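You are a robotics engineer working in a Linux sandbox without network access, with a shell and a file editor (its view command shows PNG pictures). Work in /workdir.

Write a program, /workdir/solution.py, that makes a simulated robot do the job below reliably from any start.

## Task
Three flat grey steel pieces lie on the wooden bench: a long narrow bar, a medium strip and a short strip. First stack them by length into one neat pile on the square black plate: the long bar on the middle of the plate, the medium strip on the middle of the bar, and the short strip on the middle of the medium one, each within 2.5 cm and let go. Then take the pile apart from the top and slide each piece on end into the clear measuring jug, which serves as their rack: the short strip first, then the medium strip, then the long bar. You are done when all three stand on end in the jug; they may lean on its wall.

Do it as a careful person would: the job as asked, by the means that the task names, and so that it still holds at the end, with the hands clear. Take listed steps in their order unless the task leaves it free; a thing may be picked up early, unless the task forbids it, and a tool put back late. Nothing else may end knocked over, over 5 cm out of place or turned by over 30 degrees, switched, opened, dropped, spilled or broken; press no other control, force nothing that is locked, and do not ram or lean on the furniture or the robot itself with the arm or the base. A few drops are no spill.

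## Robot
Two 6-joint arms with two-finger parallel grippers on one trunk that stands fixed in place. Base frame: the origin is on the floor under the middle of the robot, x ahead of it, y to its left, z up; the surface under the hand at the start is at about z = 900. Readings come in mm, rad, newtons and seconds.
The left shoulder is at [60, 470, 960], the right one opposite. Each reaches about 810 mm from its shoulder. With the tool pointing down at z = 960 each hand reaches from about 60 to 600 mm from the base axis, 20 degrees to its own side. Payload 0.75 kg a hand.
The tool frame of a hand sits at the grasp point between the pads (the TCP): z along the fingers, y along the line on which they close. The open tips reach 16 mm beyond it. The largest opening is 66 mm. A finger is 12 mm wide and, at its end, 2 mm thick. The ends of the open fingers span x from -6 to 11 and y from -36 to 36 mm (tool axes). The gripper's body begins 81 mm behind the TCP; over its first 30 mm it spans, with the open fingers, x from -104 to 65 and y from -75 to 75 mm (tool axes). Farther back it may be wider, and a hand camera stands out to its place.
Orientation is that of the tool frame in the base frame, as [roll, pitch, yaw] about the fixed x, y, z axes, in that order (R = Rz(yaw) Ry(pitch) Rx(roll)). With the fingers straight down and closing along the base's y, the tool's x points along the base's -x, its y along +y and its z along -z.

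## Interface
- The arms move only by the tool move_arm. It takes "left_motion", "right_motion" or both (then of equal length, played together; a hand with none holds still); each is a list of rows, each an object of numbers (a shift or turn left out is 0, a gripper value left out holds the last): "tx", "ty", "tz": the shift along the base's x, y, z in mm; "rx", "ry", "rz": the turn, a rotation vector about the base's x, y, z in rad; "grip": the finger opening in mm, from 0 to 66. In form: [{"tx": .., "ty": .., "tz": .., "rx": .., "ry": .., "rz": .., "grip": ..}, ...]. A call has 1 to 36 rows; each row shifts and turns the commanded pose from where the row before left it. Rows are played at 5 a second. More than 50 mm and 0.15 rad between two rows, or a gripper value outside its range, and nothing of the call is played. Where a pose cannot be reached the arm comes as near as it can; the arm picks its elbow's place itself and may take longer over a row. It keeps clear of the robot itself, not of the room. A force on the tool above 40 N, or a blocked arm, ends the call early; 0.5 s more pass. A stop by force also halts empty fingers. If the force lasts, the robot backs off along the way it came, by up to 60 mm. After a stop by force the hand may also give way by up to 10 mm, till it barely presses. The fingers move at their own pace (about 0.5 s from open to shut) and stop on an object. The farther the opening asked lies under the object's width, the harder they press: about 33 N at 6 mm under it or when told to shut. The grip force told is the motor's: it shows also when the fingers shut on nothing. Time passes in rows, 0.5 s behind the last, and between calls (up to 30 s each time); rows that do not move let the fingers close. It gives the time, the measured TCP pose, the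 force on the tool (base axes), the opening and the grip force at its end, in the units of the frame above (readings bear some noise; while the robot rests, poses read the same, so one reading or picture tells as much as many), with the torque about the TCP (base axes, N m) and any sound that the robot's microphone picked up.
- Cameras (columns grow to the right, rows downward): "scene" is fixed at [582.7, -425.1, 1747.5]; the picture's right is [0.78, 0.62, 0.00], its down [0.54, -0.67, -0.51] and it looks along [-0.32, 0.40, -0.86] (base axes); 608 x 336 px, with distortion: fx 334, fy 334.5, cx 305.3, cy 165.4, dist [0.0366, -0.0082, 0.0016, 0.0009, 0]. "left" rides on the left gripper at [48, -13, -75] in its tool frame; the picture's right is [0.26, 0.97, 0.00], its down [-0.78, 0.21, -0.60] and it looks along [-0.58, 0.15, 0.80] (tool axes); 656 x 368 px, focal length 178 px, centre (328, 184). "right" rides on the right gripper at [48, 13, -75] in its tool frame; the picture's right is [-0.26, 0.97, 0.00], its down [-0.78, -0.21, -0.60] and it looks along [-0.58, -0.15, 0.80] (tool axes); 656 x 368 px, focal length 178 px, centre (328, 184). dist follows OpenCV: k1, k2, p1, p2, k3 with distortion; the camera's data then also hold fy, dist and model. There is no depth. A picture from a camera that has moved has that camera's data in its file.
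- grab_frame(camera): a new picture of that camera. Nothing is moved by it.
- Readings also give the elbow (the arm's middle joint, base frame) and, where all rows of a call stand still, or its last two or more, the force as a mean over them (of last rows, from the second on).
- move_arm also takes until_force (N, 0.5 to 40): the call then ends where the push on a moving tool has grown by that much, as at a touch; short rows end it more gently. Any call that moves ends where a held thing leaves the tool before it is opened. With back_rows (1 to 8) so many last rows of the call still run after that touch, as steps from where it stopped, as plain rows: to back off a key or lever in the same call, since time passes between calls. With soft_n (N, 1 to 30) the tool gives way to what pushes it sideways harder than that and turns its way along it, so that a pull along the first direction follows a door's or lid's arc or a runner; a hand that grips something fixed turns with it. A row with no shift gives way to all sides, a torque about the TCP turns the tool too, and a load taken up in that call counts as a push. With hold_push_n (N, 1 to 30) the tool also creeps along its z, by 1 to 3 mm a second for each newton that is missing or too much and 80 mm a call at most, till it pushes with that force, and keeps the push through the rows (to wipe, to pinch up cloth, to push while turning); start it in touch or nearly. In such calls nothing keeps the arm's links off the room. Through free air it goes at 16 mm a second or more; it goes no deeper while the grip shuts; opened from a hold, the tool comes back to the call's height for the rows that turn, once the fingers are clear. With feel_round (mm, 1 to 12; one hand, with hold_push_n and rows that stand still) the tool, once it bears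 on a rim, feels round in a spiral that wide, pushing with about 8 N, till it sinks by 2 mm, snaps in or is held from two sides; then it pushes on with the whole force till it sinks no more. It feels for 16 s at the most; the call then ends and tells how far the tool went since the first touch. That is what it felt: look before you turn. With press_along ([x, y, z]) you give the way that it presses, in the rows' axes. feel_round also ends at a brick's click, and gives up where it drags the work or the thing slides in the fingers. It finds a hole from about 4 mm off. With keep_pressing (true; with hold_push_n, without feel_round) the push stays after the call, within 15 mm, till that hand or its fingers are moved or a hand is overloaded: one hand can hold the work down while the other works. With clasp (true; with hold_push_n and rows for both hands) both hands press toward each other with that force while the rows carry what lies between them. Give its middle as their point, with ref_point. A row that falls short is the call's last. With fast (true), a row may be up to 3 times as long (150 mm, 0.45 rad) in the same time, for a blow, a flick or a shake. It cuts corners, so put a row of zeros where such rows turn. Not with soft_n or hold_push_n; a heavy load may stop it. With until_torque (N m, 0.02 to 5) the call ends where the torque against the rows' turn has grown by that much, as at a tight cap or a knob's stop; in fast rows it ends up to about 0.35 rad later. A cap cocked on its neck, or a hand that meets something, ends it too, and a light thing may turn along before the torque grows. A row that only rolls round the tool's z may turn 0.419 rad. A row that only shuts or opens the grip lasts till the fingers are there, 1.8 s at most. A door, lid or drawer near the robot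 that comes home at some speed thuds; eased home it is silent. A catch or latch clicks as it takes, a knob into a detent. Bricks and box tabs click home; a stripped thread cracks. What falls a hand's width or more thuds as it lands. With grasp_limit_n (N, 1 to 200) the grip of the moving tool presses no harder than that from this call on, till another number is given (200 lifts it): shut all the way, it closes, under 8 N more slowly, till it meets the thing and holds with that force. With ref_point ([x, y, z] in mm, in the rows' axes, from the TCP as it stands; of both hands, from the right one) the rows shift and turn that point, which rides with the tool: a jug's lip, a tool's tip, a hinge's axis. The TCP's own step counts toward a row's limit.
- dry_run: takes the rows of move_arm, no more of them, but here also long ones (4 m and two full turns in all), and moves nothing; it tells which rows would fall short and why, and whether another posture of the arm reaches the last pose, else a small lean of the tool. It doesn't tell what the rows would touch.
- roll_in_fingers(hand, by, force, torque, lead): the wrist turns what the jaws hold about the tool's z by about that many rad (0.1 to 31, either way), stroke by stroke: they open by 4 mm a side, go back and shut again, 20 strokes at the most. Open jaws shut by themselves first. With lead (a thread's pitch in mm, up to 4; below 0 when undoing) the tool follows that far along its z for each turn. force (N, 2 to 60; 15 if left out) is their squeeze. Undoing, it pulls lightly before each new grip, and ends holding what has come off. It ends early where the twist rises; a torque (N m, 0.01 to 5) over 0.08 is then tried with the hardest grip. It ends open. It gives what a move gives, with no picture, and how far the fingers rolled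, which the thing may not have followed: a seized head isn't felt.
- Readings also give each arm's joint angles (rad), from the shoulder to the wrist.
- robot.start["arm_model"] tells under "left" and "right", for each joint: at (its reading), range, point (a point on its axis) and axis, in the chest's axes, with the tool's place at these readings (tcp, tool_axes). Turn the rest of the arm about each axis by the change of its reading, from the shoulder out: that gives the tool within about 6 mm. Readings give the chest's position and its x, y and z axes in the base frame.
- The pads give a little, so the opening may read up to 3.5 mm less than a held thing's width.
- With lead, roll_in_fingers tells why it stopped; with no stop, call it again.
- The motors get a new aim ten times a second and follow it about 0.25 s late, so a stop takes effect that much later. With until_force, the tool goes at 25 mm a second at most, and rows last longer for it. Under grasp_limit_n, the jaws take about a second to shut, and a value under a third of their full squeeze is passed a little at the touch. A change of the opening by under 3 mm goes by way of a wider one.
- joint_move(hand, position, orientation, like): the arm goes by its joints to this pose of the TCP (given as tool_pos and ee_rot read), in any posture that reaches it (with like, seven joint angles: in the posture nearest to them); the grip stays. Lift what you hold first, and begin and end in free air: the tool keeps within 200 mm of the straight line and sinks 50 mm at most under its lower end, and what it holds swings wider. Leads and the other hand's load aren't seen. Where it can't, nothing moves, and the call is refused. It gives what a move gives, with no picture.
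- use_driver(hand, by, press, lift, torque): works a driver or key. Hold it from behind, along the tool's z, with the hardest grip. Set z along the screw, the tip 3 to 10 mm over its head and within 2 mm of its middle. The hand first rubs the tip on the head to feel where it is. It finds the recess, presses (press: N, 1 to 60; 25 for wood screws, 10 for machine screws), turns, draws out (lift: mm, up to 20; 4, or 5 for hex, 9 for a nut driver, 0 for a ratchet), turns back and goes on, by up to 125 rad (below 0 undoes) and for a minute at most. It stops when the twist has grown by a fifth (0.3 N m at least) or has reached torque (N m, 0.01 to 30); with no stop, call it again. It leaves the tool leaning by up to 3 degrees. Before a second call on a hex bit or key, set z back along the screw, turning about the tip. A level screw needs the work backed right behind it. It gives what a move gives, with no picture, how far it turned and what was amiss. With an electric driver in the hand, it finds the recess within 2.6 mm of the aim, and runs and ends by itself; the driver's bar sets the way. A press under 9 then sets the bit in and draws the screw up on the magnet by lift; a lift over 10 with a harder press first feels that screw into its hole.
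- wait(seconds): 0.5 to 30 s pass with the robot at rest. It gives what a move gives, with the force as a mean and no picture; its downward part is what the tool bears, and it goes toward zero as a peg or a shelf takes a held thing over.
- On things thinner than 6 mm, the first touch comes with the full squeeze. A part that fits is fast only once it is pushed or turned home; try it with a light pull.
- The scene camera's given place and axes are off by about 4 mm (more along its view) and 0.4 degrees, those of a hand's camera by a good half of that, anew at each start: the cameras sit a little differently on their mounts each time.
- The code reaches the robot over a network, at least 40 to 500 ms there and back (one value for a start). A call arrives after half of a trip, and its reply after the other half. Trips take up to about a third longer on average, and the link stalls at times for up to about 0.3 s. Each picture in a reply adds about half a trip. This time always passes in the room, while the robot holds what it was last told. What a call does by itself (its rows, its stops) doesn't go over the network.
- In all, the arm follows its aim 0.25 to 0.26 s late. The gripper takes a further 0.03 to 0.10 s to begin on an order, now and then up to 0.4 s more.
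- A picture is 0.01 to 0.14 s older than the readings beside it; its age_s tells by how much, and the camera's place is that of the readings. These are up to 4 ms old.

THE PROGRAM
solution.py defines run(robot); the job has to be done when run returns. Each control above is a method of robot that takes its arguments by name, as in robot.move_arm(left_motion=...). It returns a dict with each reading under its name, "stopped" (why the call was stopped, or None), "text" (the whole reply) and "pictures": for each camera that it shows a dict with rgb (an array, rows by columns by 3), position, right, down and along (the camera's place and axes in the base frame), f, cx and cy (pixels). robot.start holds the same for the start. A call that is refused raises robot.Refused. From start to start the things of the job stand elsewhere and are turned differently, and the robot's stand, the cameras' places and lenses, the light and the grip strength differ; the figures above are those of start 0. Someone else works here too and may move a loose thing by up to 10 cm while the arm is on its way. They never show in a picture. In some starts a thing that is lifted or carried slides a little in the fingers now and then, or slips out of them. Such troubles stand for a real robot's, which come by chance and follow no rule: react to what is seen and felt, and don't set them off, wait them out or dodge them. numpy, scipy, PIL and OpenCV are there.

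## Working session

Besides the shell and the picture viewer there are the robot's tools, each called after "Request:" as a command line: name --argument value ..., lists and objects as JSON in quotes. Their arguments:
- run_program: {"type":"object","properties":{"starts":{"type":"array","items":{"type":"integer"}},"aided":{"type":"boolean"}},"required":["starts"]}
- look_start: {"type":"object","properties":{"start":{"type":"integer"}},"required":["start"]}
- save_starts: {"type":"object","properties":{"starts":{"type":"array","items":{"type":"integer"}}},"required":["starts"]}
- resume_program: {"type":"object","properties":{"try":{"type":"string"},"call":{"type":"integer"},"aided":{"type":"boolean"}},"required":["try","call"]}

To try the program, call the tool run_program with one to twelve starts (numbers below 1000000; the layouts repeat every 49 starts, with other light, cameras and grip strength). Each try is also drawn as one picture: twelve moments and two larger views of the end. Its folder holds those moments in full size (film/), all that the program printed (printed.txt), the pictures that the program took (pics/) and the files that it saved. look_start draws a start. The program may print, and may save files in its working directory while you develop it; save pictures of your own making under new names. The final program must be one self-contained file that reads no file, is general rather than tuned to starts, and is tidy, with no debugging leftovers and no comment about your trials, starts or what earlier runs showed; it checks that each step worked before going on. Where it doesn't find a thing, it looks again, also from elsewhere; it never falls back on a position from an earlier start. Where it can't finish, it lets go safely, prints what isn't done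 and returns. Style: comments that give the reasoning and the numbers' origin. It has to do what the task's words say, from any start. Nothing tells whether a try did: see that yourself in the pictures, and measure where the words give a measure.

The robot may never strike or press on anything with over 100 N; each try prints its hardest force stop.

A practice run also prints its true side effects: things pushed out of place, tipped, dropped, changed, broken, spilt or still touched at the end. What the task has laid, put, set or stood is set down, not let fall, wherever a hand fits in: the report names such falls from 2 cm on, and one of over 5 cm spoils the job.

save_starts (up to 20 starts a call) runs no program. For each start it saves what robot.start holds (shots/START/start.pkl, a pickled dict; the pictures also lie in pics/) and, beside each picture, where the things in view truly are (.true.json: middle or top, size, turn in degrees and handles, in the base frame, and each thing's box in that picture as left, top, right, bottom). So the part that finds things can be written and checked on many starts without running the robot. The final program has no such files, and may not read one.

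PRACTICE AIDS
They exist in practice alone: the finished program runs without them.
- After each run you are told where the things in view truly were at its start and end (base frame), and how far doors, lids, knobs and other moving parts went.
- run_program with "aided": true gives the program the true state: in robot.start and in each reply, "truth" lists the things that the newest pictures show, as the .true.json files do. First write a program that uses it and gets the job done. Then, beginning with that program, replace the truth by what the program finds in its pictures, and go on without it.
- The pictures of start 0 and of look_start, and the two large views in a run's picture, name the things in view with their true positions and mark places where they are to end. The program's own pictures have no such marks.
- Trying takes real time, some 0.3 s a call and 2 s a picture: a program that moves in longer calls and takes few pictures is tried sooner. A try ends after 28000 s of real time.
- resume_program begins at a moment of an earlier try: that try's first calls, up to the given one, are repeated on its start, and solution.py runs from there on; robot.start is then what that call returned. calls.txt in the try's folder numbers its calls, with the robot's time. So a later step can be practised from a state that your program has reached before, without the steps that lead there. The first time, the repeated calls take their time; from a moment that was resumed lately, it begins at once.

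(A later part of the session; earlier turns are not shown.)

View /workdir/dev/a.png

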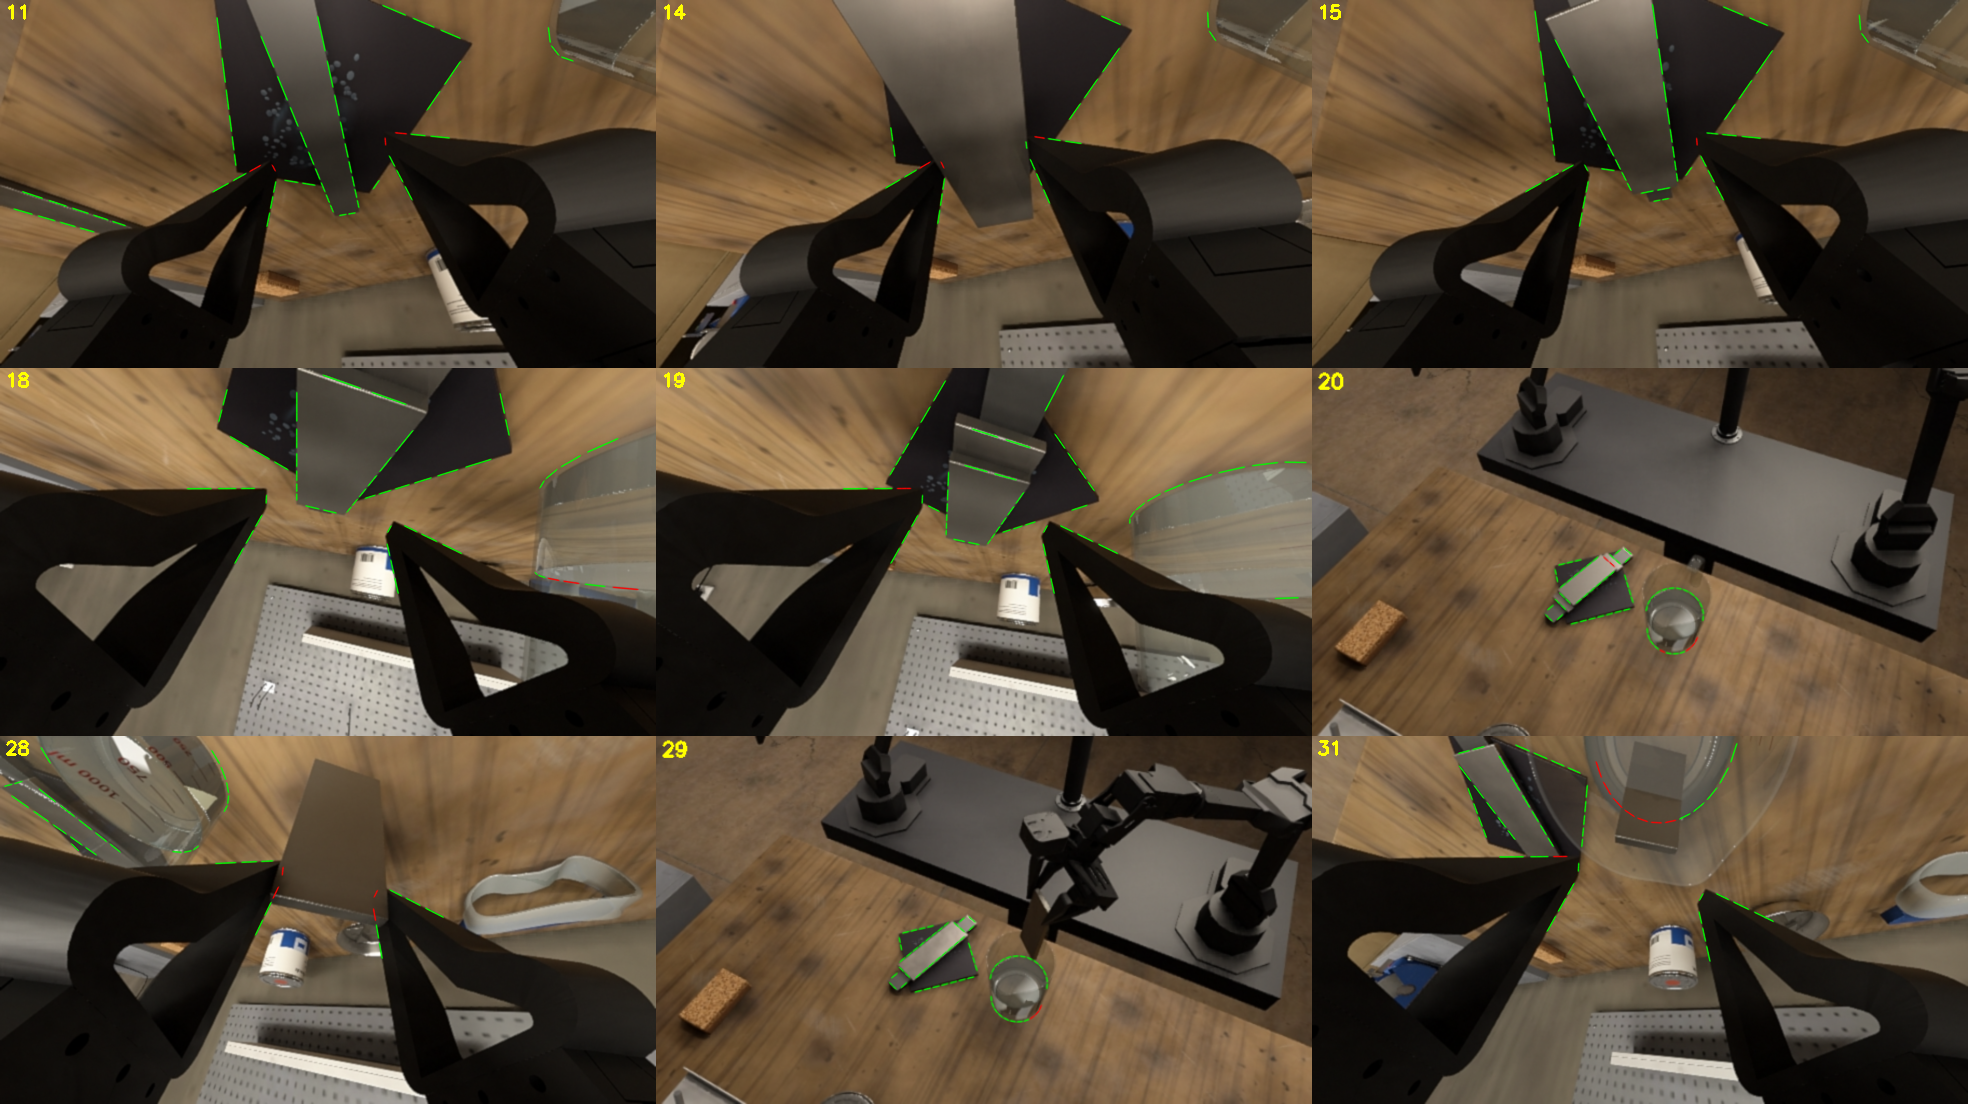

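```bash
cd /workdir; wc -l src/*.py; cat src/p1.py
```

```text
   82 src/devhook.py
  221 src/p1.py
  647 src/p2.py
  361 src/p3.py
  556 src/p4.py
 1867 total
"""Stack three steel pieces on the plate, then stand them on end in the jug.

Units are mm and rad in the robot's base frame; a pose is a 4 x 4 matrix.

The arms' readings are off by millimetres and degrees, so every picture is used twice: the edges
of the things correct both their places and a model of those errors (class World). All motion is
planned in true poses and turned into readings at the last moment (class Hand).

The pieces are too flat to be gripped from the side and too heavy to be held level by one end.
So each is pinched near one end, that end is raised, and the piece swivels between the fingertips
under its own weight until it hangs; then it is clamped and lowered to the jug's floor.
"""
import cv2
import numpy as np
from scipy.optimize import least_squares, linprog
from scipy.spatial.transform import Rotation

DEG = np.pi / 180
UP = np.array([0.0, 0.0, 1.0])
BENCH = 900.0
# The part of the bench that is searched (x from, x to, y from, y to): all that the arms can reach.
AREA = (230.0, 740.0, -560.0, 600.0)

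BAR, MEDIUM, SHORT, PLATE, JUG = "long bar", "medium strip", "short strip", "plate", "jug"
PIECES = (BAR, MEDIUM, SHORT)
THINGS = PIECES + (PLATE, JUG)
# Length, width and thickness.
SIZE = {BAR: (220, 30, 10), MEDIUM: (150, 50, 8), SHORT: (120, 50, 8), PLATE: (140, 140, 6)}
# The jug is a cone; its handle and its spout stand out on opposite sides.
JUG_FLOOR, JUG_RIM, WATER_LEVEL = 904.0, 1045.0, 968.5
FOOT_RADIUS, RIM_RADIUS, WALL, HANDLE_REACH, SPOUT_REACH = 50.5, 60.0, 2.5, 101.0, 72.0
# The middle line of the handle: radius, height and half its width.
HANDLE = np.array([[68, 1035, 12], [77, 1035, 12], [86, 1032, 11], [93, 1025, 10], [96, 1012, 9], [96, 998, 8],
                   [96, 984, 8], [96, 970, 7], [95, 956, 6], [95, 942, 5]], float)
BEARINGS = np.arange(72) * 5 * DEG

OPEN = 66.0
# Cross-sections of a finger: tool z, x from and to, and from and to outward of the pad's plane.
FINGER = np.array([[16, -2, 8, 0, 2], [-20, -12, 16, 1, 17], [-42, -14, 22, 3, 23],
                   [-55, -17, 28, 5, 26], [-70, -17, 24, 5, 26], [-100, -30, 21, 5, 26]], float)
# The outline of an open fingertip as its own camera sees it: tool x, outward of the pad, tool z.
FINGERTIP = np.array([[15.4, 17.2, -20], [8, 2, 16.2], [8, 0, 16.2], [-1.8, 0, 16.2], [-14.3, 3.3, -20]])


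class Stuck(Exception):
    """A step cannot be done as things stand; the text says why."""


# ---------------------------------------------------------------------------------- geometry

def turn(axis, angle):
    """Rotation matrices about axis 0, 1 or 2, for any array of angles."""
    angle = np.asarray(angle, float)
    i, j = (axis + 1) % 3, (axis + 2) % 3
    R = np.zeros(angle.shape + (3, 3))
    R[..., axis, axis] = 1
    R[..., i, i] = R[..., j, j] = np.cos(angle)
    R[..., j, i] = np.sin(angle)
    R[..., i, j] = -R[..., j, i]
    return R


def pose(R, p):
    p = np.asarray(p, float)
    T = np.zeros(np.broadcast_shapes(R.shape[:-2], p.shape[:-1]) + (4, 4))
    T[..., :3, :3], T[..., :3, 3], T[..., 3, 3] = R, p, 1
    return T


def carry(T, points):
    """Points (k, 3) given in the frames T (..., 4, 4), as (..., k, 3) in the outer frame."""
    return points @ np.swapaxes(T[..., :3, :3], -1, -2) + T[..., None, :3, 3]


def nudged(T, twist):
    """T shifted by twist[:3] and turned about its own origin by twist[3:], in the outer axes."""
    R = cv2.Rodrigues(np.array(twist[3:], float))[0]
    return pose(R @ T[..., :3, :3], T[..., :3, 3] + twist[:3])


def shifted(T, shift):
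    return pose(T[..., :3, :3], T[..., :3, 3] + shift)


def heading(yaw):
    yaw = np.asarray(yaw, float)
    return np.stack([np.cos(yaw), np.sin(yaw), 0 * yaw], -1)


def wrap(angle, period=2 * np.pi):
    return (angle + period / 2) % period - period / 2


def length(vectors):
    return np.sqrt((np.asarray(vectors) ** 2).sum(-1))


def grid(*axes):
    """All combinations of the values given, as one flat array for each axis."""
    return [a.ravel() for a in np.meshgrid(*[np.asarray(a, float) for a in axes], indexing="ij")]


def block(x, y, z, counts=(2, 2, 2)):
    """Points that fill a box given by its three ranges."""
    return np.stack(grid(*[np.linspace(*r, n) for r, n in zip((x, y, z), counts)]), -1)


def body(name, counts=(2, 2, 2), grown=0.0):
    """Points of a flat thing in its own frame, which lies in its middle with x along it."""
    return block(*[(-s / 2 - grown, s / 2 + grown) for s in SIZE[name]], counts)


def hand_pose(point, yaw, tilt, anchor=(0.0, 0.0, 0.0)):
    """The tool pose that has the tool point `anchor` at `point`.

    The fingers close level and across the heading `yaw`; they point down and, by `tilt`, ahead.
    """
    R = turn(2, yaw) @ turn(1, -np.asarray(tilt)) @ np.diag([-1.0, 1.0, -1.0])
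    return pose(R, point - (R @ np.asarray(anchor, float)[..., None])[..., 0])


def yaw_and_tilt(T):
    return np.arctan2(-T[..., 0, 1], T[..., 1, 1]), np.arctan2(-T[..., 2, 0], -T[..., 2, 2])


def finger_sections(opening, side):
    """The corners of one finger's cross-sections, in the tool frame."""
    return np.array([[[x, side * (opening / 2 + y), z] for x in (x0, x1) for y in (y0, y1)]
                     for z, x0, x1, y0, y1 in FINGER])


def tip_height(T):
    """The height of the fingertips' lowest corner."""
    return carry(T, FINGERTIP[2:4])[..., 2].min(-1)


class Arm:
    """The kinematics of an arm: waist, rise of the upper arm, elbow, roll, wrist bend, spin."""

    TOOL_ON_LINK = np.array([[0.0, 0, 1], [0, 1, 0], [-1, 0, 0]])

    def __init__(self, side, start):
        model = start["arm_model"][side]
        points = np.array(model["point"], float)
        self.side = side
        self.shoulder = points[1] + start["chest position"]
        self.upper, self.fore = length(points[3] - points[1]), length(points[5] - points[3])
        self.hand = length(np.array(model["tcp"]) - points[5])
        self.mount = np.linalg.inv(self.reading(start)) @ camera_pose(start["pictures"][side])

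    def reading(self, reply):
        R = Rotation.from_euler("xyz", reply[self.side + "_ee_rot"]).as_matrix()
        return pose(R, reply[self.side + "_tool_pos"])

    def bearing(self, point):
        return np.arctan2(point[..., 1] - self.shoulder[1], point[..., 0] - self.shoulder[0])

    def wrist(self, T):
        return T[..., :3, 3] - self.hand * T[..., :3, 2]

    def elbow(self, q):
        return self.shoulder + self.upper * (turn(2, q[..., 0]) @ turn(1, -q[..., 1]))[..., 0]

    def joints(self, T):
        """Joint angles for tool poses; a wrist out of reach gives a straight elbow."""
        to_wrist = self.wrist(T) - self.shoulder
        span, a, b = length(to_wrist), self.upper, self.fore
        waist = np.arctan2(to_wrist[..., 1], to_wrist[..., 0])
        rise = (np.arcsin(to_wrist[..., 2] / span)
                + np.arccos(np.clip((a * a + span ** 2 - b * b) / (2 * a * span), -1, 1)))
        elbow = np.arccos(np.clip((span ** 2 - a * a - b * b) / (2 * a * b), -1, 1))
        M = turn(1, rise - elbow) @ turn(2, -waist) @ T[..., :3, :3] @ self.TOOL_ON_LINK.T
        return np.stack([waist, rise, elbow, np.arctan2(M[..., 1, 0], -M[..., 2, 0]),
                         np.arccos(np.clip(M[..., 0, 0], -1, 1)),
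                         np.arctan2(M[..., 0, 1], M[..., 0, 2])], -1)

    def tool(self, q):
        fore = turn(2, q[..., 0]) @ turn(1, q[..., 2] - q[..., 1])
        link = fore @ turn(0, q[..., 3]) @ turn(1, q[..., 4]) @ turn(0, q[..., 5])
        return pose(link @ self.TOOL_ON_LINK,
                    self.elbow(q) + self.fore * fore[..., 0] + self.hand * link[..., 0])


def camera_pose(data):
    left, _, right = np.linalg.svd(np.array([data["right"], data["down"], data["along"]], float).T)
    return pose(left @ right, data["position"])


class Held:
    """A piece between the fingertips, which leaves it three freedoms in the pads' plane.

    `swing` is the angle from the fingers' direction to the piece's far end, toward the camera's
    side; `ahead` and `above` place the piece's middle from the fingertips, along it and across it.
    """

    TIPS = np.array([5.0, 0.0, 13.0])

    def __init__(self, name, swing, ahead, above):
        self.name, self.swing, self.ahead, self.above = name, swing, ahead, above
        along = np.stack([np.sin(swing), 0 * swing, np.cos(swing)], -1)
        normal = np.stack([-np.cos(swing), 0 * swing, np.sin(swing)], -1)
        axes = np.stack([along, np.cross(normal, along), normal], -1)
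        self.frame = pose(axes, self.TIPS + along * np.asarray(ahead)[..., None]
                          + normal * np.asarray(above)[..., None])

    @classmethod
    def between(cls, name, tool, piece):
        """The hold of fingers at the pose `tool` on a piece at the pose `piece`."""
        relative = np.linalg.inv(tool) @ piece
        along = relative[:3, 0] * np.sign(relative[1, 1])
        offset = relative[:3, 3] - cls.TIPS
        return cls(name, np.arctan2(along[0], along[2]), offset @ along, offset @ relative[:3, 2])

    @property
    def hangs(self):
        return self.ahead > 20 and self.swing > -40 * DEG

    @property
    def foot(self):
        """The middle of the far end, in the tool frame."""
        return self.frame[:3, 3] + self.frame[:3, 0] * SIZE[self.name][0] / 2
```

```bash
cd /workdir; cat src/p2.py | head -420
```

```text
# ------------------------------------------------------------------------------------ seeing

# Scores of a search: enough to confirm a thing where it was expected, and to take it to be elsewhere.
LIKELY, SURE = 0.45, 0.7


def sample(image, pixels):
    """The image's values at pixels (..., 2), interpolated."""
    flat = np.asarray(pixels, np.float32).reshape(-1, 2)
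    padded = np.zeros((-(-max(len(flat), 1) // 1024) * 1024, 2), np.float32)  # OpenCV wants short rows
    padded[:len(flat)] = flat
    values = cv2.remap(image, padded.reshape(-1, 1024, 2), None, cv2.INTER_LINEAR,
                       borderMode=cv2.BORDER_REPLICATE)
    return values.reshape(len(padded), -1)[:len(flat)].reshape(pixels.shape[:-1] + image.shape[2:])


def tint(rgb):
    return np.log((rgb[..., 0] + 4) / (rgb[..., 2] + 4))


def shade(rgb):
    return np.log(rgb.mean(-1) + 10)


class Picture:
    """One picture, with the hand's pose, opening and load if a hand's camera took it."""

    def __init__(self, source, data, opening=OPEN, held=None):
        self.source, self.opening, self.held = source, opening, held
        self.told = camera_pose(data)
        self.focal = np.array([data["f"], data.get("fy", data["f"])], float)
        self.centre = np.array([data["cx"], data["cy"]], float)
        self.distortion = data.get("dist")
        self.rgb = cv2.GaussianBlur(np.asarray(data["rgb"], np.float32), (0, 0), 0.6)
        self.wood = 0.0

    def pixels(self, camera, points):
        local = (points - camera[:3, 3]) @ camera[:3, :3]
        # Points behind the camera or far to its side land well outside the picture.
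        xy = local[..., :2] / np.maximum(local[..., 2:], 0.02 * length(local)[..., None])
        if self.distortion is not None:
            k1, k2, p1, p2, k3 = self.distortion
            x, y = xy[..., 0], xy[..., 1]
            r2 = np.minimum(x * x + y * y, 1.5)
            gain = 1 + r2 * (k1 + r2 * (k2 + r2 * k3))
            xy = np.stack([x * gain + 2 * p1 * x * y + p2 * (r2 + 2 * x * x),
                           y * gain + 2 * p2 * x * y + p1 * (r2 + 2 * y * y)], -1)
        return xy * self.focal + self.centre

    def blind(self, camera, shapes, margin):
        """1 on the picture's border and within `margin` pixels of the convex shapes, else 0."""
        mask = np.zeros(self.rgb.shape[:2], np.uint8)
        for points in shapes:
            if ((points - camera[:3, 3]) @ camera[:3, 2]).max() > 0:
                cv2.fillConvexPoly(mask, cv2.convexHull(self.pixels(camera, points).astype(np.int32)), 1)
        mask = cv2.dilate(mask, np.ones((2 * margin + 1,) * 2, np.uint8))
        mask[:2] = mask[-2:] = mask[:, :2] = mask[:, -2:] = 1
        return mask.astype(np.float32)

    def grey(self, rgb):
        """0 for wood, 1 for steel, water and the plate.

        Steel may look anything from dark to white, but its tint stays 0.35 to 0.7 under the wood's,
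        whatever the light's colour.
        """
        return np.clip((self.wood - tint(rgb) - 0.14) / 0.2, 0, 1)

    def grey_edge(self, inner, outer):
        """1 where something grey ends, either on wood or on another shade of grey."""
        a, b = self.grey(inner), self.grey(outer)
        return a - b + a * b * 0.8 * np.clip(np.abs(shade(outer) - shade(inner)) / 0.25, 0, 1)

    @staticmethod
    def water_edge(inner, outer):
        """Glass greys the wood a little and water more, so any rise of the tint counts."""
        return np.clip((tint(outer) - tint(inner)) / 0.15, -1, 1)

    @staticmethod
    def black_edge(inner, outer):
        return np.clip((shade(outer) - shade(inner)) / 0.8, 0, 1) * (inner.mean(-1) < 70)

    @staticmethod
    def any_edge(inner, outer):
        return np.clip(np.hypot(shade(outer) - shade(inner), tint(outer) - tint(inner)) / 0.3, 0, 1)

    def snap(self, pixels, normals, reach, contrast, blind):
        """Find short edges near where they are expected, along their normals.

        `pixels` (n, k, 2) lie along each edge. Returns each edge's offset in pixels, its contrast,
        and whether it is in view.
        """
        offsets = np.arange(-reach - 4, reach + 4.01, 0.5)
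        probes = pixels[:, None] + offsets[:, None, None] * normals[:, None, None]
        profile = sample(self.rgb, probes).mean(2)
        hidden = sample(blind, probes).max(2) > 0.2
        rows, near = np.arange(len(pixels))[:, None], slice(8, -8)
        # First by the kind of edge, 1.5 px to either side; of equal ones the nearest wins.
        strength = np.where(hidden[:, 4:-12] | hidden[:, 12:-4], 0,
                            contrast(profile[:, 5:-11], profile[:, 11:-5]))
        smooth = cv2.blur(strength.astype(np.float32), (3, 1))
        best = 8 + np.argmax(smooth - 0.2 * np.abs(offsets[near]) / reach, 1)[:, None]
        # Then to a part of a pixel, where the colour changes fastest from the one side's to the other's.
        mix = np.stack([profile.mean(-1), 2 * (profile[..., 0] - profile[..., 2])], -1)
        change = mix[rows, best + 5] - mix[rows, best - 5]
        around = best + np.arange(-3, 4)
        slope = ((mix[rows, around + 1] - mix[rows, around - 1]) * change).sum(-1)
        weight = np.maximum(slope - 0.5 * slope.max(1, keepdims=True), 0) + 1e-9
        return ((weight * offsets[around]).sum(1) / weight.sum(1), strength[rows, best - 8][:, 0],
                ~hidden[:, len(offsets) // 2 - 5:len(offsets) // 2 + 6].any(1))


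class Outline:
    """Short stretches of a thing's edges, in the thing's own frame."""

    def __init__(self, name, lines, contrast, step):
        """`lines` holds each edge's two ends and a direction out of the thing."""
        self.name, self.contrast = name, contrast
        points, outward, edge = [], [], []
        for index, (a, b, out) in enumerate(lines):
            count = max(1, round(length(b - a) / step))
            shares = np.linspace(0, 1, 4 * count + 4)[2:-2].reshape(count, 4, 1)
            points.append(a + shares * (b - a))
            outward += [out] * count
            edge += [index] * count
        self.points, self.outward, self.edge = np.concatenate(points), np.array(outward), np.array(edge)

    def seen(self, picture, camera, frame):
        """The stretches' pixels and their outward normals in the picture."""
        points = carry(frame, self.points)
        pixels = picture.pixels(camera, points)
        along = pixels[:, -1] - pixels[:, 0]
        normals = along[:, ::-1] * [-1, 1] / (length(along)[:, None] + 1e-9)
        out = picture.pixels(camera, points[:, 0] + self.outward @ frame[:3, :3].T) - pixels[:, 0]
        return pixels, normals * np.sign((out * normals).sum(1))[:, None]


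def rectangle(name, heights):
    """The four edges of a flat thing, far end first, at the given heights in its frame."""
    half = np.array(SIZE[name]) / 2
    lines = []
    for out, z in zip(heading(np.arange(4) * np.pi / 2), heights):
        middle, across = out * half + UP * z, np.cross(UP, out) * half
        lines.append((middle - across, middle + across, out))
    return lines


def jug_radius(z):
    return FOOT_RADIUS + (RIM_RADIUS - FOOT_RADIUS) * (z - BENCH) / (JUG_RIM - BENCH)


def ring(radius, z, count=16):
    return heading(np.arange(count) * 2 * np.pi / count) * radius + UP * z


def water_outline(eye, count):
    """The silhouette of the jug's water for cameras at `eye` (..., 3) from the jug's axis.

    The glass itself hardly shows. Returns points (..., count, 3) and the directions out of it.
    """
    out = ring(1.0, 0.0, count)
    top, foot = ring(jug_radius(WATER_LEVEL) - 2, WATER_LEVEL, count), ring(FOOT_RADIUS, BENCH + 2, count)
    eye = eye[..., None, :]
    shadow = eye + (top - eye) * (eye[..., 2:] - BENCH) / np.maximum(eye[..., 2:] - WATER_LEVEL, 1)
    return np.where(((shadow - foot) * out).sum(-1, keepdims=True) > 0, top, foot), out


class World:
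    """Where the things are and how the cameras and arms err, as one Gaussian estimate."""

    def __init__(self, arms):
        self.arms = arms
        # Standard deviations. An arm errs by offsets of its joints (mostly the wrist's), by a
        # shift as a whole, and by a rest that changes as it moves; its camera sits a little off.
        spreads = {"scene": [5.0] * 3 + [0.007] * 3}
        for side in arms:
            spreads[side, "joints"] = [0.015, 0.012, 0.015, 0.05, 0.04, 0.05]
            spreads[side, "shift"] = [8.0] * 3
            spreads[side, "rest"] = [2.0] * 3 + [0.005] * 3
            spreads[side, "mount"] = [2.3] * 3 + [0.0045] * 3
        spreads.update({name: [1.0] * 3 for name in THINGS})
        ends = np.cumsum([len(s) for s in spreads.values()])
        self.slot = {key: np.arange(end - len(s), end) for (key, s), end in zip(spreads.items(), ends)}
        self.spread = np.concatenate(list(spreads.values()))
        self.state, self.covariance = np.zeros(len(self.spread)), np.diag(self.spread ** 2)
        self.lying = {}      # known things, each after those it lies on: its height and slopes
        self.readings = {}   # each arm's pose as last read
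        self.looked_from = {}
        self.handle_votes = np.zeros(len(BEARINGS))

    # -- poses

    def true_pose(self, side, reading, state=None):
        state, arm = self.state if state is None else state, self.arms[side]
        T = arm.tool(arm.joints(reading) + state[self.slot[side, "joints"]])
        return nudged(shifted(T, state[self.slot[side, "shift"]]), state[self.slot[side, "rest"]])

    def joints(self, side, T):
        """The joint readings at which the hand truly is at the poses T."""
        T = shifted(nudged(T, -self.state[self.slot[side, "rest"]]), -self.state[self.slot[side, "shift"]])
        return self.arms[side].joints(T) - self.state[self.slot[side, "joints"]]

    def camera(self, picture, state=None):
        state, side = self.state if state is None else state, picture.source
        if side == "scene":
            return nudged(picture.told, state[self.slot[side]])
        mount = self.arms[side].mount
        return (self.true_pose(side, picture.told @ np.linalg.inv(mount), state)
                @ nudged(mount, state[self.slot[side, "mount"]]))

    def tool(self, picture, state=None):
        side = picture.source
        return self.true_pose(side, picture.told @ np.linalg.inv(self.arms[side].mount), state)

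    def place(self, name):
        """A thing's x, y and yaw."""
        return self.state[self.slot[name]].copy()

    def frame(self, name, state=None):
        x, y, yaw = (self.state if state is None else state)[self.slot[name]]
        if name == JUG:
            return pose(np.eye(3), [x, y, 0])
        return self.lying_frame(name, (x, y, yaw), self.lying[name])

    @staticmethod
    def lying_frame(name, place, rest):
        R = turn(2, place[2]) @ turn(1, -rest[1]) @ turn(0, rest[2])
        return pose(R, [place[0], place[1], rest[0] + SIZE[name][2] / 2])

    def flat_things(self, but=()):
        return [name for name in self.lying if name != JUG and name not in but]

    def gap(self, name, points):
        """How far points lie outside a flat thing, seen from above; below 0 inside it."""
        x, y, yaw = self.place(name)
        beyond = np.abs((points[..., :2] - [x, y]) @ turn(2, yaw)[:2, :2]) - np.array(SIZE[name][:2]) / 2
        return length(np.maximum(beyond, 0)) + np.minimum(beyond.max(-1), 0)

    def ground(self, points, but=(), margin=0.0):
        """The height of what lies at, or within `margin` of, the points."""
        height = np.full(points.shape[:-1], BENCH)
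        for name in self.flat_things(but):
            top = self.lying[name][0] + SIZE[name][2]
            height = np.where(self.gap(name, points) < margin, np.maximum(height, top), height)
        return height

    def height_at(self, name, point):
        """The height of a flat thing's top over a point."""
        frame = self.frame(name)
        return frame[2, 3] + SIZE[name][2] / 2 - (point - frame[:3, 3])[:2] @ frame[:2, 2] / frame[2, 2]

    def resting(self, name, place):
        """How a flat thing comes to rest there: as low as what lies under it allows."""
        local = body(name, (23, 5, 1), -2.0)
        heights = self.ground(carry(pose(turn(2, place[2]), [*place[:2], 0]), local), [name])
        if name == PLATE or np.ptp(heights) == 0:
            return np.array([BENCH if name == PLATE else heights[0], 0, 0])
        return linprog([1, 0, 0], -np.c_[np.ones(len(local)), local[:, :2]], -heights, bounds=(None, None)).x

    def put(self, name, place, spread=6.0):
        """Forget where a thing was, and take it to be at `place` within `spread`."""
        slot = self.slot[name]
        self.state[slot] = place
        self.covariance[slot] = self.covariance[:, slot] = 0
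        self.covariance[slot, slot] = np.square([spread, spread, spread / 100])
        self.lying[name] = None if name == JUG else self.resting(name, place)

    def lying_on(self, name):
        """The pieces that lie on a flat thing."""
        order = self.flat_things()
        return [other for other in order[order.index(name) + 1:] if other != PLATE
                and self.lying[other][0] > self.lying[name][0] + 1
                and self.gap(name, carry(self.frame(other), body(other, (12, 3, 1)))).min() < -2]

    # -- what a picture can show

    def arm_shapes(self, side):
        """Convex shapes that enclose an arm."""
        arm, T = self.arms[side], self.true_pose(side, self.readings[side])
        joints = [arm.shoulder - 60 * UP, arm.elbow(arm.joints(T)), arm.wrist(T)]
        ball = np.concatenate([ring(42, 0, 8), ring(30, 30, 4), ring(30, -30, 4)])
        links = [np.concatenate([a + ball, b + ball]) for a, b in zip(joints, joints[1:])]
        return links + [carry(T, part) for part in (
            block((-30, 30), (-75, 75), (-70, -120)), block((-104, 65), (-28, 28), (-70, -140)),
            block((-45, 45), (-35, 35), (-100, -215)),
            np.concatenate([finger_sections(OPEN, s)[:4].reshape(-1, 3) for s in (-1, 1)]))]

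    def blind(self, picture, name, state=None):
        """Where in the picture the robot or other things may hide the named thing."""
        camera = self.camera(picture, state)
        shapes = [s for side in self.arms if side != picture.source for s in self.arm_shapes(side)]
        if picture.source != "scene":
            tool = self.tool(picture, state)
            for side in (-1, 1):
                sections = carry(tool, finger_sections(picture.opening, side))
                shapes += [np.concatenate(pair) for pair in zip(sections, sections[1:])]
            if picture.held:
                shapes.append(carry(tool @ picture.held.frame, body(picture.held.name, (12, 2, 2), 2.0)))
        mask = picture.blind(camera, shapes, 4)
        shapes = []
        if name != JUG and JUG in self.lying:
            shapes.append(carry(self.frame(JUG, state), np.concatenate(
                [ring(jug_radius(z), z) for z in (BENCH, WATER_LEVEL)])))
        if name == JUG:
            shapes += [carry(self.frame(other, state), body(other)) for other in self.flat_things()]
        if name in self.flat_things():
            shapes += [carry(self.frame(other, state), body(other)) for other in self.lying_on(name)]
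        return np.maximum(mask, picture.blind(camera, shapes, 1))

    def outline(self, picture, name):
        eye = np.linalg.inv(self.frame(name))[:3] @ self.camera(picture)[:, 3]
        if name == JUG:
            points, out = water_outline(eye, 24)
            tangents = np.cross(UP, out) * 12
            return Outline(name, list(zip(points - tangents, points + tangents, out)), picture.water_edge, 24)
        # A piece's sides mirror the wood, so its top ends the grey; the plate is dark all over.
        top = SIZE[name][2] / 2
        heights = [-top if name == PLATE and (eye - a) @ out > 0 else top
                   for a, _, out in rectangle(name, [top] * 4)]
        return Outline(name, rectangle(name, heights), picture.grey_edge, 20)

    @staticmethod
    def fingertips(picture):
        lines = []
        for side in (-1, 1):
            corners = (FINGERTIP + [0, picture.opening / 2, 0]) * [1, side, 1]
            lines += [(corners[k], corners[k + 1], corners[k:k + 2].mean(0) - corners.mean(0)) for k in (0, 2, 3)]
        return Outline(None, lines, picture.black_edge, 12)

    def view(self, picture, outline, state):
        frame = self.frame(outline.name, state) if outline.name else self.tool(picture, state)
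        return outline.seen(picture, self.camera(picture, state), frame)

    def sensitivity(self, picture, outlines, state):
        """How the stretches' middles move in the picture with each number of the state."""
        def middles(state):
            camera = self.camera(picture, state)
            frames = [self.frame(o.name, state) if o.name else self.tool(picture, state) for o in outlines]
            return picture.pixels(camera, np.concatenate(
                [carry(f, o.points.mean(1)) for f, o in zip(frames, outlines)]))

        sources = [picture.source] + [o.name for o in outlines]
        base = middles(state)
        rates = np.zeros(base.shape + state.shape)
        for key, slot in self.slot.items():
            if key in sources or key[0] in sources:
                for i in slot:
                    rates[..., i] = (middles(state + 1e-4 * (np.arange(len(state)) == i)) - base) / 1e-4
        return rates

    # -- learning from pictures

    def prepare(self, picture):
        """Let the estimate age since the last look, and read the wood's tint off the picture."""
        side = picture.source
        if side != "scene":
            last = self.looked_from.get(side, picture.told)
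            self.looked_from[side] = picture.told
            moved = length(picture.told[:3, 3] - last[:3, 3]) + 200 * length((picture.told - last)[:3, :3].ravel())
            kept, slot = np.exp(-(moved + 5) / 400), self.slot[side, "rest"]
            self.state[slot] *= kept
            self.covariance[slot] *= kept
            self.covariance[:, slot] *= kept
            self.covariance[slot, slot] += (1 - kept ** 2) * self.spread[slot] ** 2
        x, y = grid(np.arange(310, 700, 8), np.arange(-450, 450, 8))
        points = np.stack([x, y, 0 * x + BENCH], -1)
        pixels = picture.pixels(self.camera(picture), points)
        free = (sample(self.blind(picture, None), pixels) < 0.2) & (self.ground(points, margin=10) == BENCH)
        picture.wood = np.percentile(tint(sample(picture.rgb, pixels[free]) if free.sum() > 30 else picture.rgb), 60)

    def align(self, picture):
        """A first guess of the state that brings the known outlines onto the picture's edges.

        It tries a grid over the three ways in which the outlines are least certain to lie.
        """
        blind = self.blind(picture, None)
        outlines = [self.outline(picture, name) for name in self.lying]
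        if not outlines:
            return self.state
        views = [self.view(picture, o, self.state) for o in outlines]
        pixels, normals = np.concatenate([v[0].mean(1) for v in views]), np.concatenate([v[1] for v in views])
        shown = sample(blind, pixels) < 0.2
        if shown.sum() < 6:
            return self.state
        values, vectors = np.linalg.eigh(self.covariance)
        root = vectors * np.sqrt(np.maximum(values, 0))
        rates = self.sensitivity(picture, outlines, self.state)[shown] @ root
        _, sizes, ways = np.linalg.svd(rates.reshape(-1, len(root)) / np.sqrt(shown.sum()), full_matrices=False)
        steps = np.stack(grid(*[np.linspace(-3, 3, 1 + 2 * int(min(s + 0.7, 13))) if s > 0.3 else [0]
                                for s in sizes[:3]]), -1)
        tried = pixels[shown] + np.einsum("nij,kj->kni", rates @ ways[:3].T, steps)
        inner, outer = tried - 2.5 * normals[shown], tried + 2.5 * normals[shown]
        contrast = picture.grey_edge(sample(picture.rgb, inner), sample(picture.rgb, outer))
        contrast = np.where(sample(blind, inner) + sample(blind, outer) < 0.2, contrast, 0.3)
        best = np.argmax(contrast.sum(1) - 0.3 * (steps ** 2).sum(1))
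        return self.state + root @ (steps[best] @ ways[:3])

    def refine(self, picture, state):
        """Fit the estimate to the picture's edges, beginning at `state`.

        Returns, for each thing that is in view, the share of its outline that was found.
        """
        outlines = [self.outline(picture, name) for name in self.lying]
        if picture.source != "scene" and picture.opening > OPEN - 3:
            outlines.append(self.fingertips(picture))
        found, covariance = {}, self.covariance
        for reach in (8, 5, 3, 2):
            used, offsets, normals, groups, chosen, found = [], [], [], [], [], {}
            for outline in outlines:
                pixels, normal = self.view(picture, outline, state)
                blind = self.blind(picture, outline.name, state) if outline.name else picture.blind(None, [], 0)
                offset, strength, shown = picture.snap(pixels, normal, reach, outline.contrast, blind)
                shown &= length(pixels[:, -1] - pixels[:, 0]) > 1.5
                good = shown & (strength > 0.45)
                if shown.sum() >= 4:
                    found[outline.name] = good.sum() / shown.sum()
                if found.get(outline.name, 0) >= 0.5:
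                    used.append(outline)
                    chosen.append(good)
```

```bash
cd /workdir; cat src/p2.py | tail -n +421
```

```text
                    offsets.append(offset)
                    normals.append(normal)
                    groups.append(100 * len(used) + outline.edge * (outline.name != JUG))
            if not used:
                break
            good = np.concatenate(chosen)
            offsets, normals, groups = (np.concatenate(v)[good] for v in (offsets, normals, groups))
            H = np.einsum("ni,nij->nj", normals, self.sensitivity(picture, used, state)[good])
            innovation = offsets + H @ (state - self.state)
            # A stretch is good to half a pixel, and those of one edge share as much again.
            # Those that the fit leaves far off count for less.
            shared = H @ self.covariance @ H.T + 0.4 ** 2 * (groups[:, None] == groups)
            left = offsets * 0.5
            for _ in range(4):
                inverse = np.linalg.inv(shared + np.diag(0.5 ** 2 * (1 + (left / (0.25 * reach)) ** 2) ** 2))
                gain = self.covariance @ H.T @ inverse
                state = self.state + gain @ innovation
                left = innovation - H @ (state - self.state)
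            covariance = self.covariance - gain @ H @ self.covariance
        if used:
            self.state, self.covariance = state, (covariance + covariance.T) / 2
        return found

    def feel(self, side, height):
        """Learn from a touch that the fingertips are at this height, within a millimetre."""
        def tips(state):
            return tip_height(self.true_pose(side, self.readings[side], state))

        H = np.array([tips(self.state + 1e-4 * e) - tips(self.state) for e in np.eye(len(self.state))]) / 1e-4
        gain = self.covariance @ H / (H @ self.covariance @ H + 1.0)
        self.state = self.state + gain * (height - tips(self.state))
        self.covariance = self.covariance - np.outer(gain, H @ self.covariance)

    # -- searching

    def search_flat(self, picture, name, area, height, prefer=None):
        """The best place for a flat thing whose top is at `height`, with its score.

        The picture is warped to a view from above, in which each side of the rectangle is scored
        by the share of it that is an edge. A side that is hidden scores a little, so a whole
        rectangle gets 1, one with a hidden end about 0.7 and one with a wrong end under 0.5.
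        """
        camera, middle = self.camera(picture), np.array([area[0] + area[1], area[2] + area[3]]) / 2
        grain = length(camera[:3, 3] - [*middle, height]) / picture.focal[0]
        cell, skip = (2.0, 1) if grain < 1.2 else (2.0, 2) if grain < 2 else (3.0, 2)
        half = np.array(SIZE[name][:2]) / 2 / cell
        count = int(np.hypot(area[1] - area[0], area[3] - area[2]) / cell + 2 * half[0]) + 8
        steps = (np.arange(count) - (count - 1) / 2) * cell
        points = np.stack(np.meshgrid(steps + middle[0], steps + middle[1], [height]), -1)[:, :, 0]
        pixels = picture.pixels(camera, points)
        rgb, shown = sample(picture.rgb, pixels), sample(self.blind(picture, name), pixels) < 0.2
        allowed = (np.abs(points[..., :2] - middle) <= [(area[1] - area[0]) / 2, (area[3] - area[2]) / 2]).all(-1)
        bonus = np.where(allowed, 0.0, -9.0)
        for other in self.flat_things([name]):
            if other != PLATE and self.lying[other][0] + SIZE[other][2] > height - 4:
                bonus -= 9 * (self.gap(other, points) < 0)
        if prefer is not None:
            bonus -= 0.1 * np.minimum(length(points[..., :2] - prefer[:2]) / 15, 1)
        plan = np.dstack([picture.grey(rgb), shade(rgb), shown, bonus]).astype(np.float32)

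        def score(yaw):
            warp = cv2.getRotationMatrix2D(((count - 1) / 2,) * 2, float(yaw / DEG), 1)
            grey, light, seen, extra = cv2.split(cv2.warpAffine(plan, warp, (count, count), borderValue=(0, 0, 0, -9)))
            sides, views = [], []
            for axis, reach, span in ((1, half[0], half[1]), (0, half[1], half[0])):
                (a, b), (light_a, light_b), (seen_a, seen_b) = (
                    (np.roll(v, skip, axis), np.roll(v, -skip - 1, axis)) for v in (grey, light, seen))
                both = (seen_a * seen_b > 0.9).astype(np.float32)
                step = a * b * 0.8 * np.minimum(np.abs(light_a - light_b) / 0.25, 1)
                box = (1, int(2 * span) - 2 | 1) if axis else (int(2 * span) - 2 | 1, 1)
                view = cv2.blur(both, box)
                for sign in (1, -1):
                    move = -int(round(sign * reach - 0.5))
                    views.append(np.roll(view, move, axis))
                    sides.append(np.roll(cv2.blur((sign * (a - b) + step) * both, box), move, axis)
                                 + 0.45 * (1 - views[-1]))
            inside = cv2.blur(np.where(seen > 0.9, grey, 0.8), (int(2 * half[0]) - 4 | 1, int(2 * half[1]) - 4 | 1))
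            total = 0.125 * sum(sides) + 0.5 * np.minimum.reduce(sides) - (1 - inside) + extra
            row, column = np.unravel_index(np.argmax(total), total.shape)
            xy = middle + turn(2, yaw)[:2, :2] @ [steps[column], steps[row]]
            return float(total[row, column]), (xy[0], xy[1], yaw)

        first = 0 if prefer is None else prefer[2]
        best = max(score(first + a * DEG) for a in range(0, 90 if name == PLATE else 180, 4))
        return max(score(best[1][2] + a * DEG) for a in (-2, -1, 0, 1, 2))

    def search_jug(self, picture, area):
        """The best place for the jug, scored like a flat thing by the outline of its water."""
        camera, blind = self.camera(picture), self.blind(picture, JUG)

        def score(x, y):
            axes = np.stack([x, y, 0 * x], -1)
            taken = self.ground(axes, margin=FOOT_RADIUS - 15) > BENCH
            points, out = water_outline(camera[:3, 3] - axes, 24)
            inner, outer = (picture.pixels(camera, axes[:, None] + points + 5 * s * out) for s in (-1, 1))
            shown = sample(blind, inner) + sample(blind, outer) < 0.2
            inside = sample(picture.rgb, inner)
            edge = picture.water_edge(inside, sample(picture.rgb, outer))
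            # Against a grey background the water has no outline, and wood is no water.
            shown &= picture.grey(sample(picture.rgb, picture.pixels(camera, axes[:, None] + points + 14 * out))) < 0.95
            edge = np.where(shown, edge - (picture.grey(inside) < 0.15), 0.25)
            total = edge.mean(1) - taken
            best = np.argmax(total)
            return float(total[best]), (x[best], y[best], 0.0)

        _, (x, y, _) = score(*grid(np.arange(area[0], area[1], 5), np.arange(area[2], area[3], 5)))
        return score(*grid(x + np.arange(-5, 6), y + np.arange(-5, 6)))

    def vote_handle(self, picture):
        """Add this picture's evidence on the handle: a band that is greyer than both its sides."""
        camera, axis = self.camera(picture), self.frame(JUG)[:3, 3]
        points = axis + heading(BEARINGS)[:, None] * HANDLE[:, :1] + UP * HANDLE[:, 1:2]
        pixels = picture.pixels(camera, points)
        along = np.gradient(pixels, axis=1)
        normals = along[..., ::-1] * [-1, 1] / (length(along)[..., None] + 1e-9)
        # The handle is a flat strap, some 8 mm thick.
        wide = picture.pixels(camera, points + heading(BEARINGS + np.pi / 2)[:, None] * HANDLE[:, 2:]) - pixels
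        scale = picture.focal[0] / length(points - camera[:3, 3])
        reach = (np.abs((wide * normals).sum(-1)) + 7 * scale + 1)[..., None] * normals
        glass = carry(self.frame(JUG), np.concatenate([ring(jug_radius(z), z) for z in (BENCH, JUG_RIM)]))
        blind = np.maximum(self.blind(picture, JUG), picture.blind(camera, [glass], 0))
        probes = np.stack([pixels, pixels - reach, pixels + reach])
        smooth = cv2.GaussianBlur(picture.rgb, (0, 0), 0.8)
        middle, left, right = tint(sample(smooth, probes))
        shown = (sample(blind, probes).max(0) < 0.2) & (np.minimum(left, right) > picture.wood - 0.25)
        self.handle_votes += (shown * np.clip((np.minimum(left, right) - middle - 0.04) / 0.06, -1, 1)).sum(1)

    def handle_bearings(self):
        """Which bearings the handle may have, as far as the pictures tell."""
        return self.handle_votes > self.handle_votes.max() - 5

    def relocate(self, picture, name):
        """Search the picture for a thing: around its place if it has one, else on the whole bench.

        Returns the score and the place.
        """
        known = name in self.lying
        x, y, _ = place = self.place(name)
        # Someone may have moved it by 10 cm.
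        area = (x - 115, x + 115, y - 115, y + 115) if known else AREA
        if name == JUG:
            return self.search_jug(picture, area)
        if name == PLATE:
            return self.search_flat(picture, name, area, BENCH + SIZE[name][2] / 2, place if known else None)
        if known:
            best = self.search_flat(picture, name, area, self.lying[name][0] + SIZE[name][2], place)
            if best[0] > SURE or self.lying[name][0] == BENCH:
                return best
        else:
            best = self.search_flat(picture, name, area, BENCH + SIZE[name][2])
        # It may lie higher or lower than thought: on the bench, or on any other thing.
        for other in self.flat_things([name]):
            if best[0] < SURE:
                x, y, _ = self.place(other)
                top = self.lying[other][0] + SIZE[other][2]
                best = max(best, self.search_flat(picture, name, (x - 90, x + 90, y - 90, y + 90), top + SIZE[name][2]))
        if known:
            best = max(best, self.search_flat(picture, name, area, BENCH + SIZE[name][2]))
        return best

    def moved_to(self, name, place):
        """Take note that a thing lies elsewhere; what lay on it is taken to have gone along."""
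        old = self.place(name)
        riders = self.lying_on(name) if name in self.flat_things() else []
        turned = wrap(place[2] - old[2], np.pi / 2 if name == PLATE else np.pi)
        for thing in [name] + riders:
            self.lying.pop(thing, None)
        self.put(name, place, 15.0)
        if name == PLATE:
            self.lying = {PLATE: self.lying[PLATE], **self.lying}
        for rider in riders:
            self.put(rider, np.array(place) * [1, 1, 0] + turn(2, turned) @ (self.place(rider) - old * [1, 1, 0]) + UP * turned)
        if name == JUG and length((old - place)[:2]) > 20:
            self.handle_votes[:] = 0

    def study(self, picture, wanted):
        """Learn from a picture, search it for the wanted things, and return those that it shows."""
        self.prepare(picture)
        before, kept = (self.state.copy(), self.covariance.copy()), True
        found, seen = self.refine(picture, self.align(picture)), set()
        for name in wanted:
            score, place = self.relocate(picture, name)
            step = self.place(name) - place
            stayed = (name in self.lying and length(step[:2]) < 6 + length(self.camera(picture)[:3, 3] - self.frame(name)[:3, 3]) / 150
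                      and abs(wrap(step[2], np.pi / 2 if name == PLATE else np.pi)) < 5 * DEG)
            if stayed and score > LIKELY:
                seen.add(name)
            elif score > (SURE if name != JUG else LIKELY + 0.1):
                if kept:  # the fit so far has used a wrong place
                    self.state, self.covariance = before
                    kept = False
                self.moved_to(name, place)
                seen.add(name)
        if not kept:
            found = self.refine(picture, self.align(picture))
        if found.get(JUG, 0) >= 0.5:
            self.vote_handle(picture)
        return seen

    def gauge(self, picture, held, swings):
        """How a piece hangs in the fingers, or None if the picture does not show it."""
        name, picture.held = held.name, None
        camera, blind = np.linalg.inv(self.tool(picture)) @ self.camera(picture), self.blind(picture, None)
        # The hand's camera sees the underside's long edges, and both edges of the end it holds.
        under, over = (rectangle(name, [z * SIZE[name][2] / 2] * 4) for z in (-1, 1))
        outline = Outline(name, [under[1], under[3], under[2], over[2]], picture.any_edge, 12)
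        swing, ahead, above = grid(swings, held.ahead + np.arange(-10, 25, 1.5), np.arange(-7.5, 4, 1.5))
        frames = Held(name, swing, ahead, above).frame
        middles = outline.points.mean(1)
        inner, outer = (picture.pixels(camera, carry(frames, middles + 1.5 * s * outline.outward)) for s in (-1, 1))
        contrast = picture.any_edge(sample(picture.rgb, inner), sample(picture.rgb, outer))
        best = np.argmax(np.where(sample(blind, inner) + sample(blind, outer) < 0.2, contrast, 0.4).sum(1))

        def view(v):
            return outline.seen(picture, camera, nudged(Held(name, *v[:3]).frame, [0, v[3], 0, v[4], 0, v[5]]))

        spread = np.array([0.3, 10, 3, 1, 0.02, 0.02])
        fit = prior = np.array([swing[best], ahead[best], above[best], 0, 0, 0])
        for reach in (4, 3, 2):
            pixels, normals = view(fit)
            offsets, strength, shown = picture.snap(pixels, normals, reach, outline.contrast, blind)
            good = shown & (strength > 0.45) & (outline.edge != 2)
            goal = pixels.mean(1) + offsets[:, None] * normals
            fit = least_squares(lambda v: np.r_[((view(v)[0].mean(1) - goal) * normals).sum(1)[good] / 0.5, (v - prior) / spread],
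                                fit, x_scale=spread, loss="soft_l1").x
        sides = [(good & (outline.edge == k)).sum() for k in (0, 1)]
        return Held(name, *fit[:3]) if min(sides) >= 2 and good.sum() > 0.5 * (shown & (outline.edge != 2)).sum() else None
```

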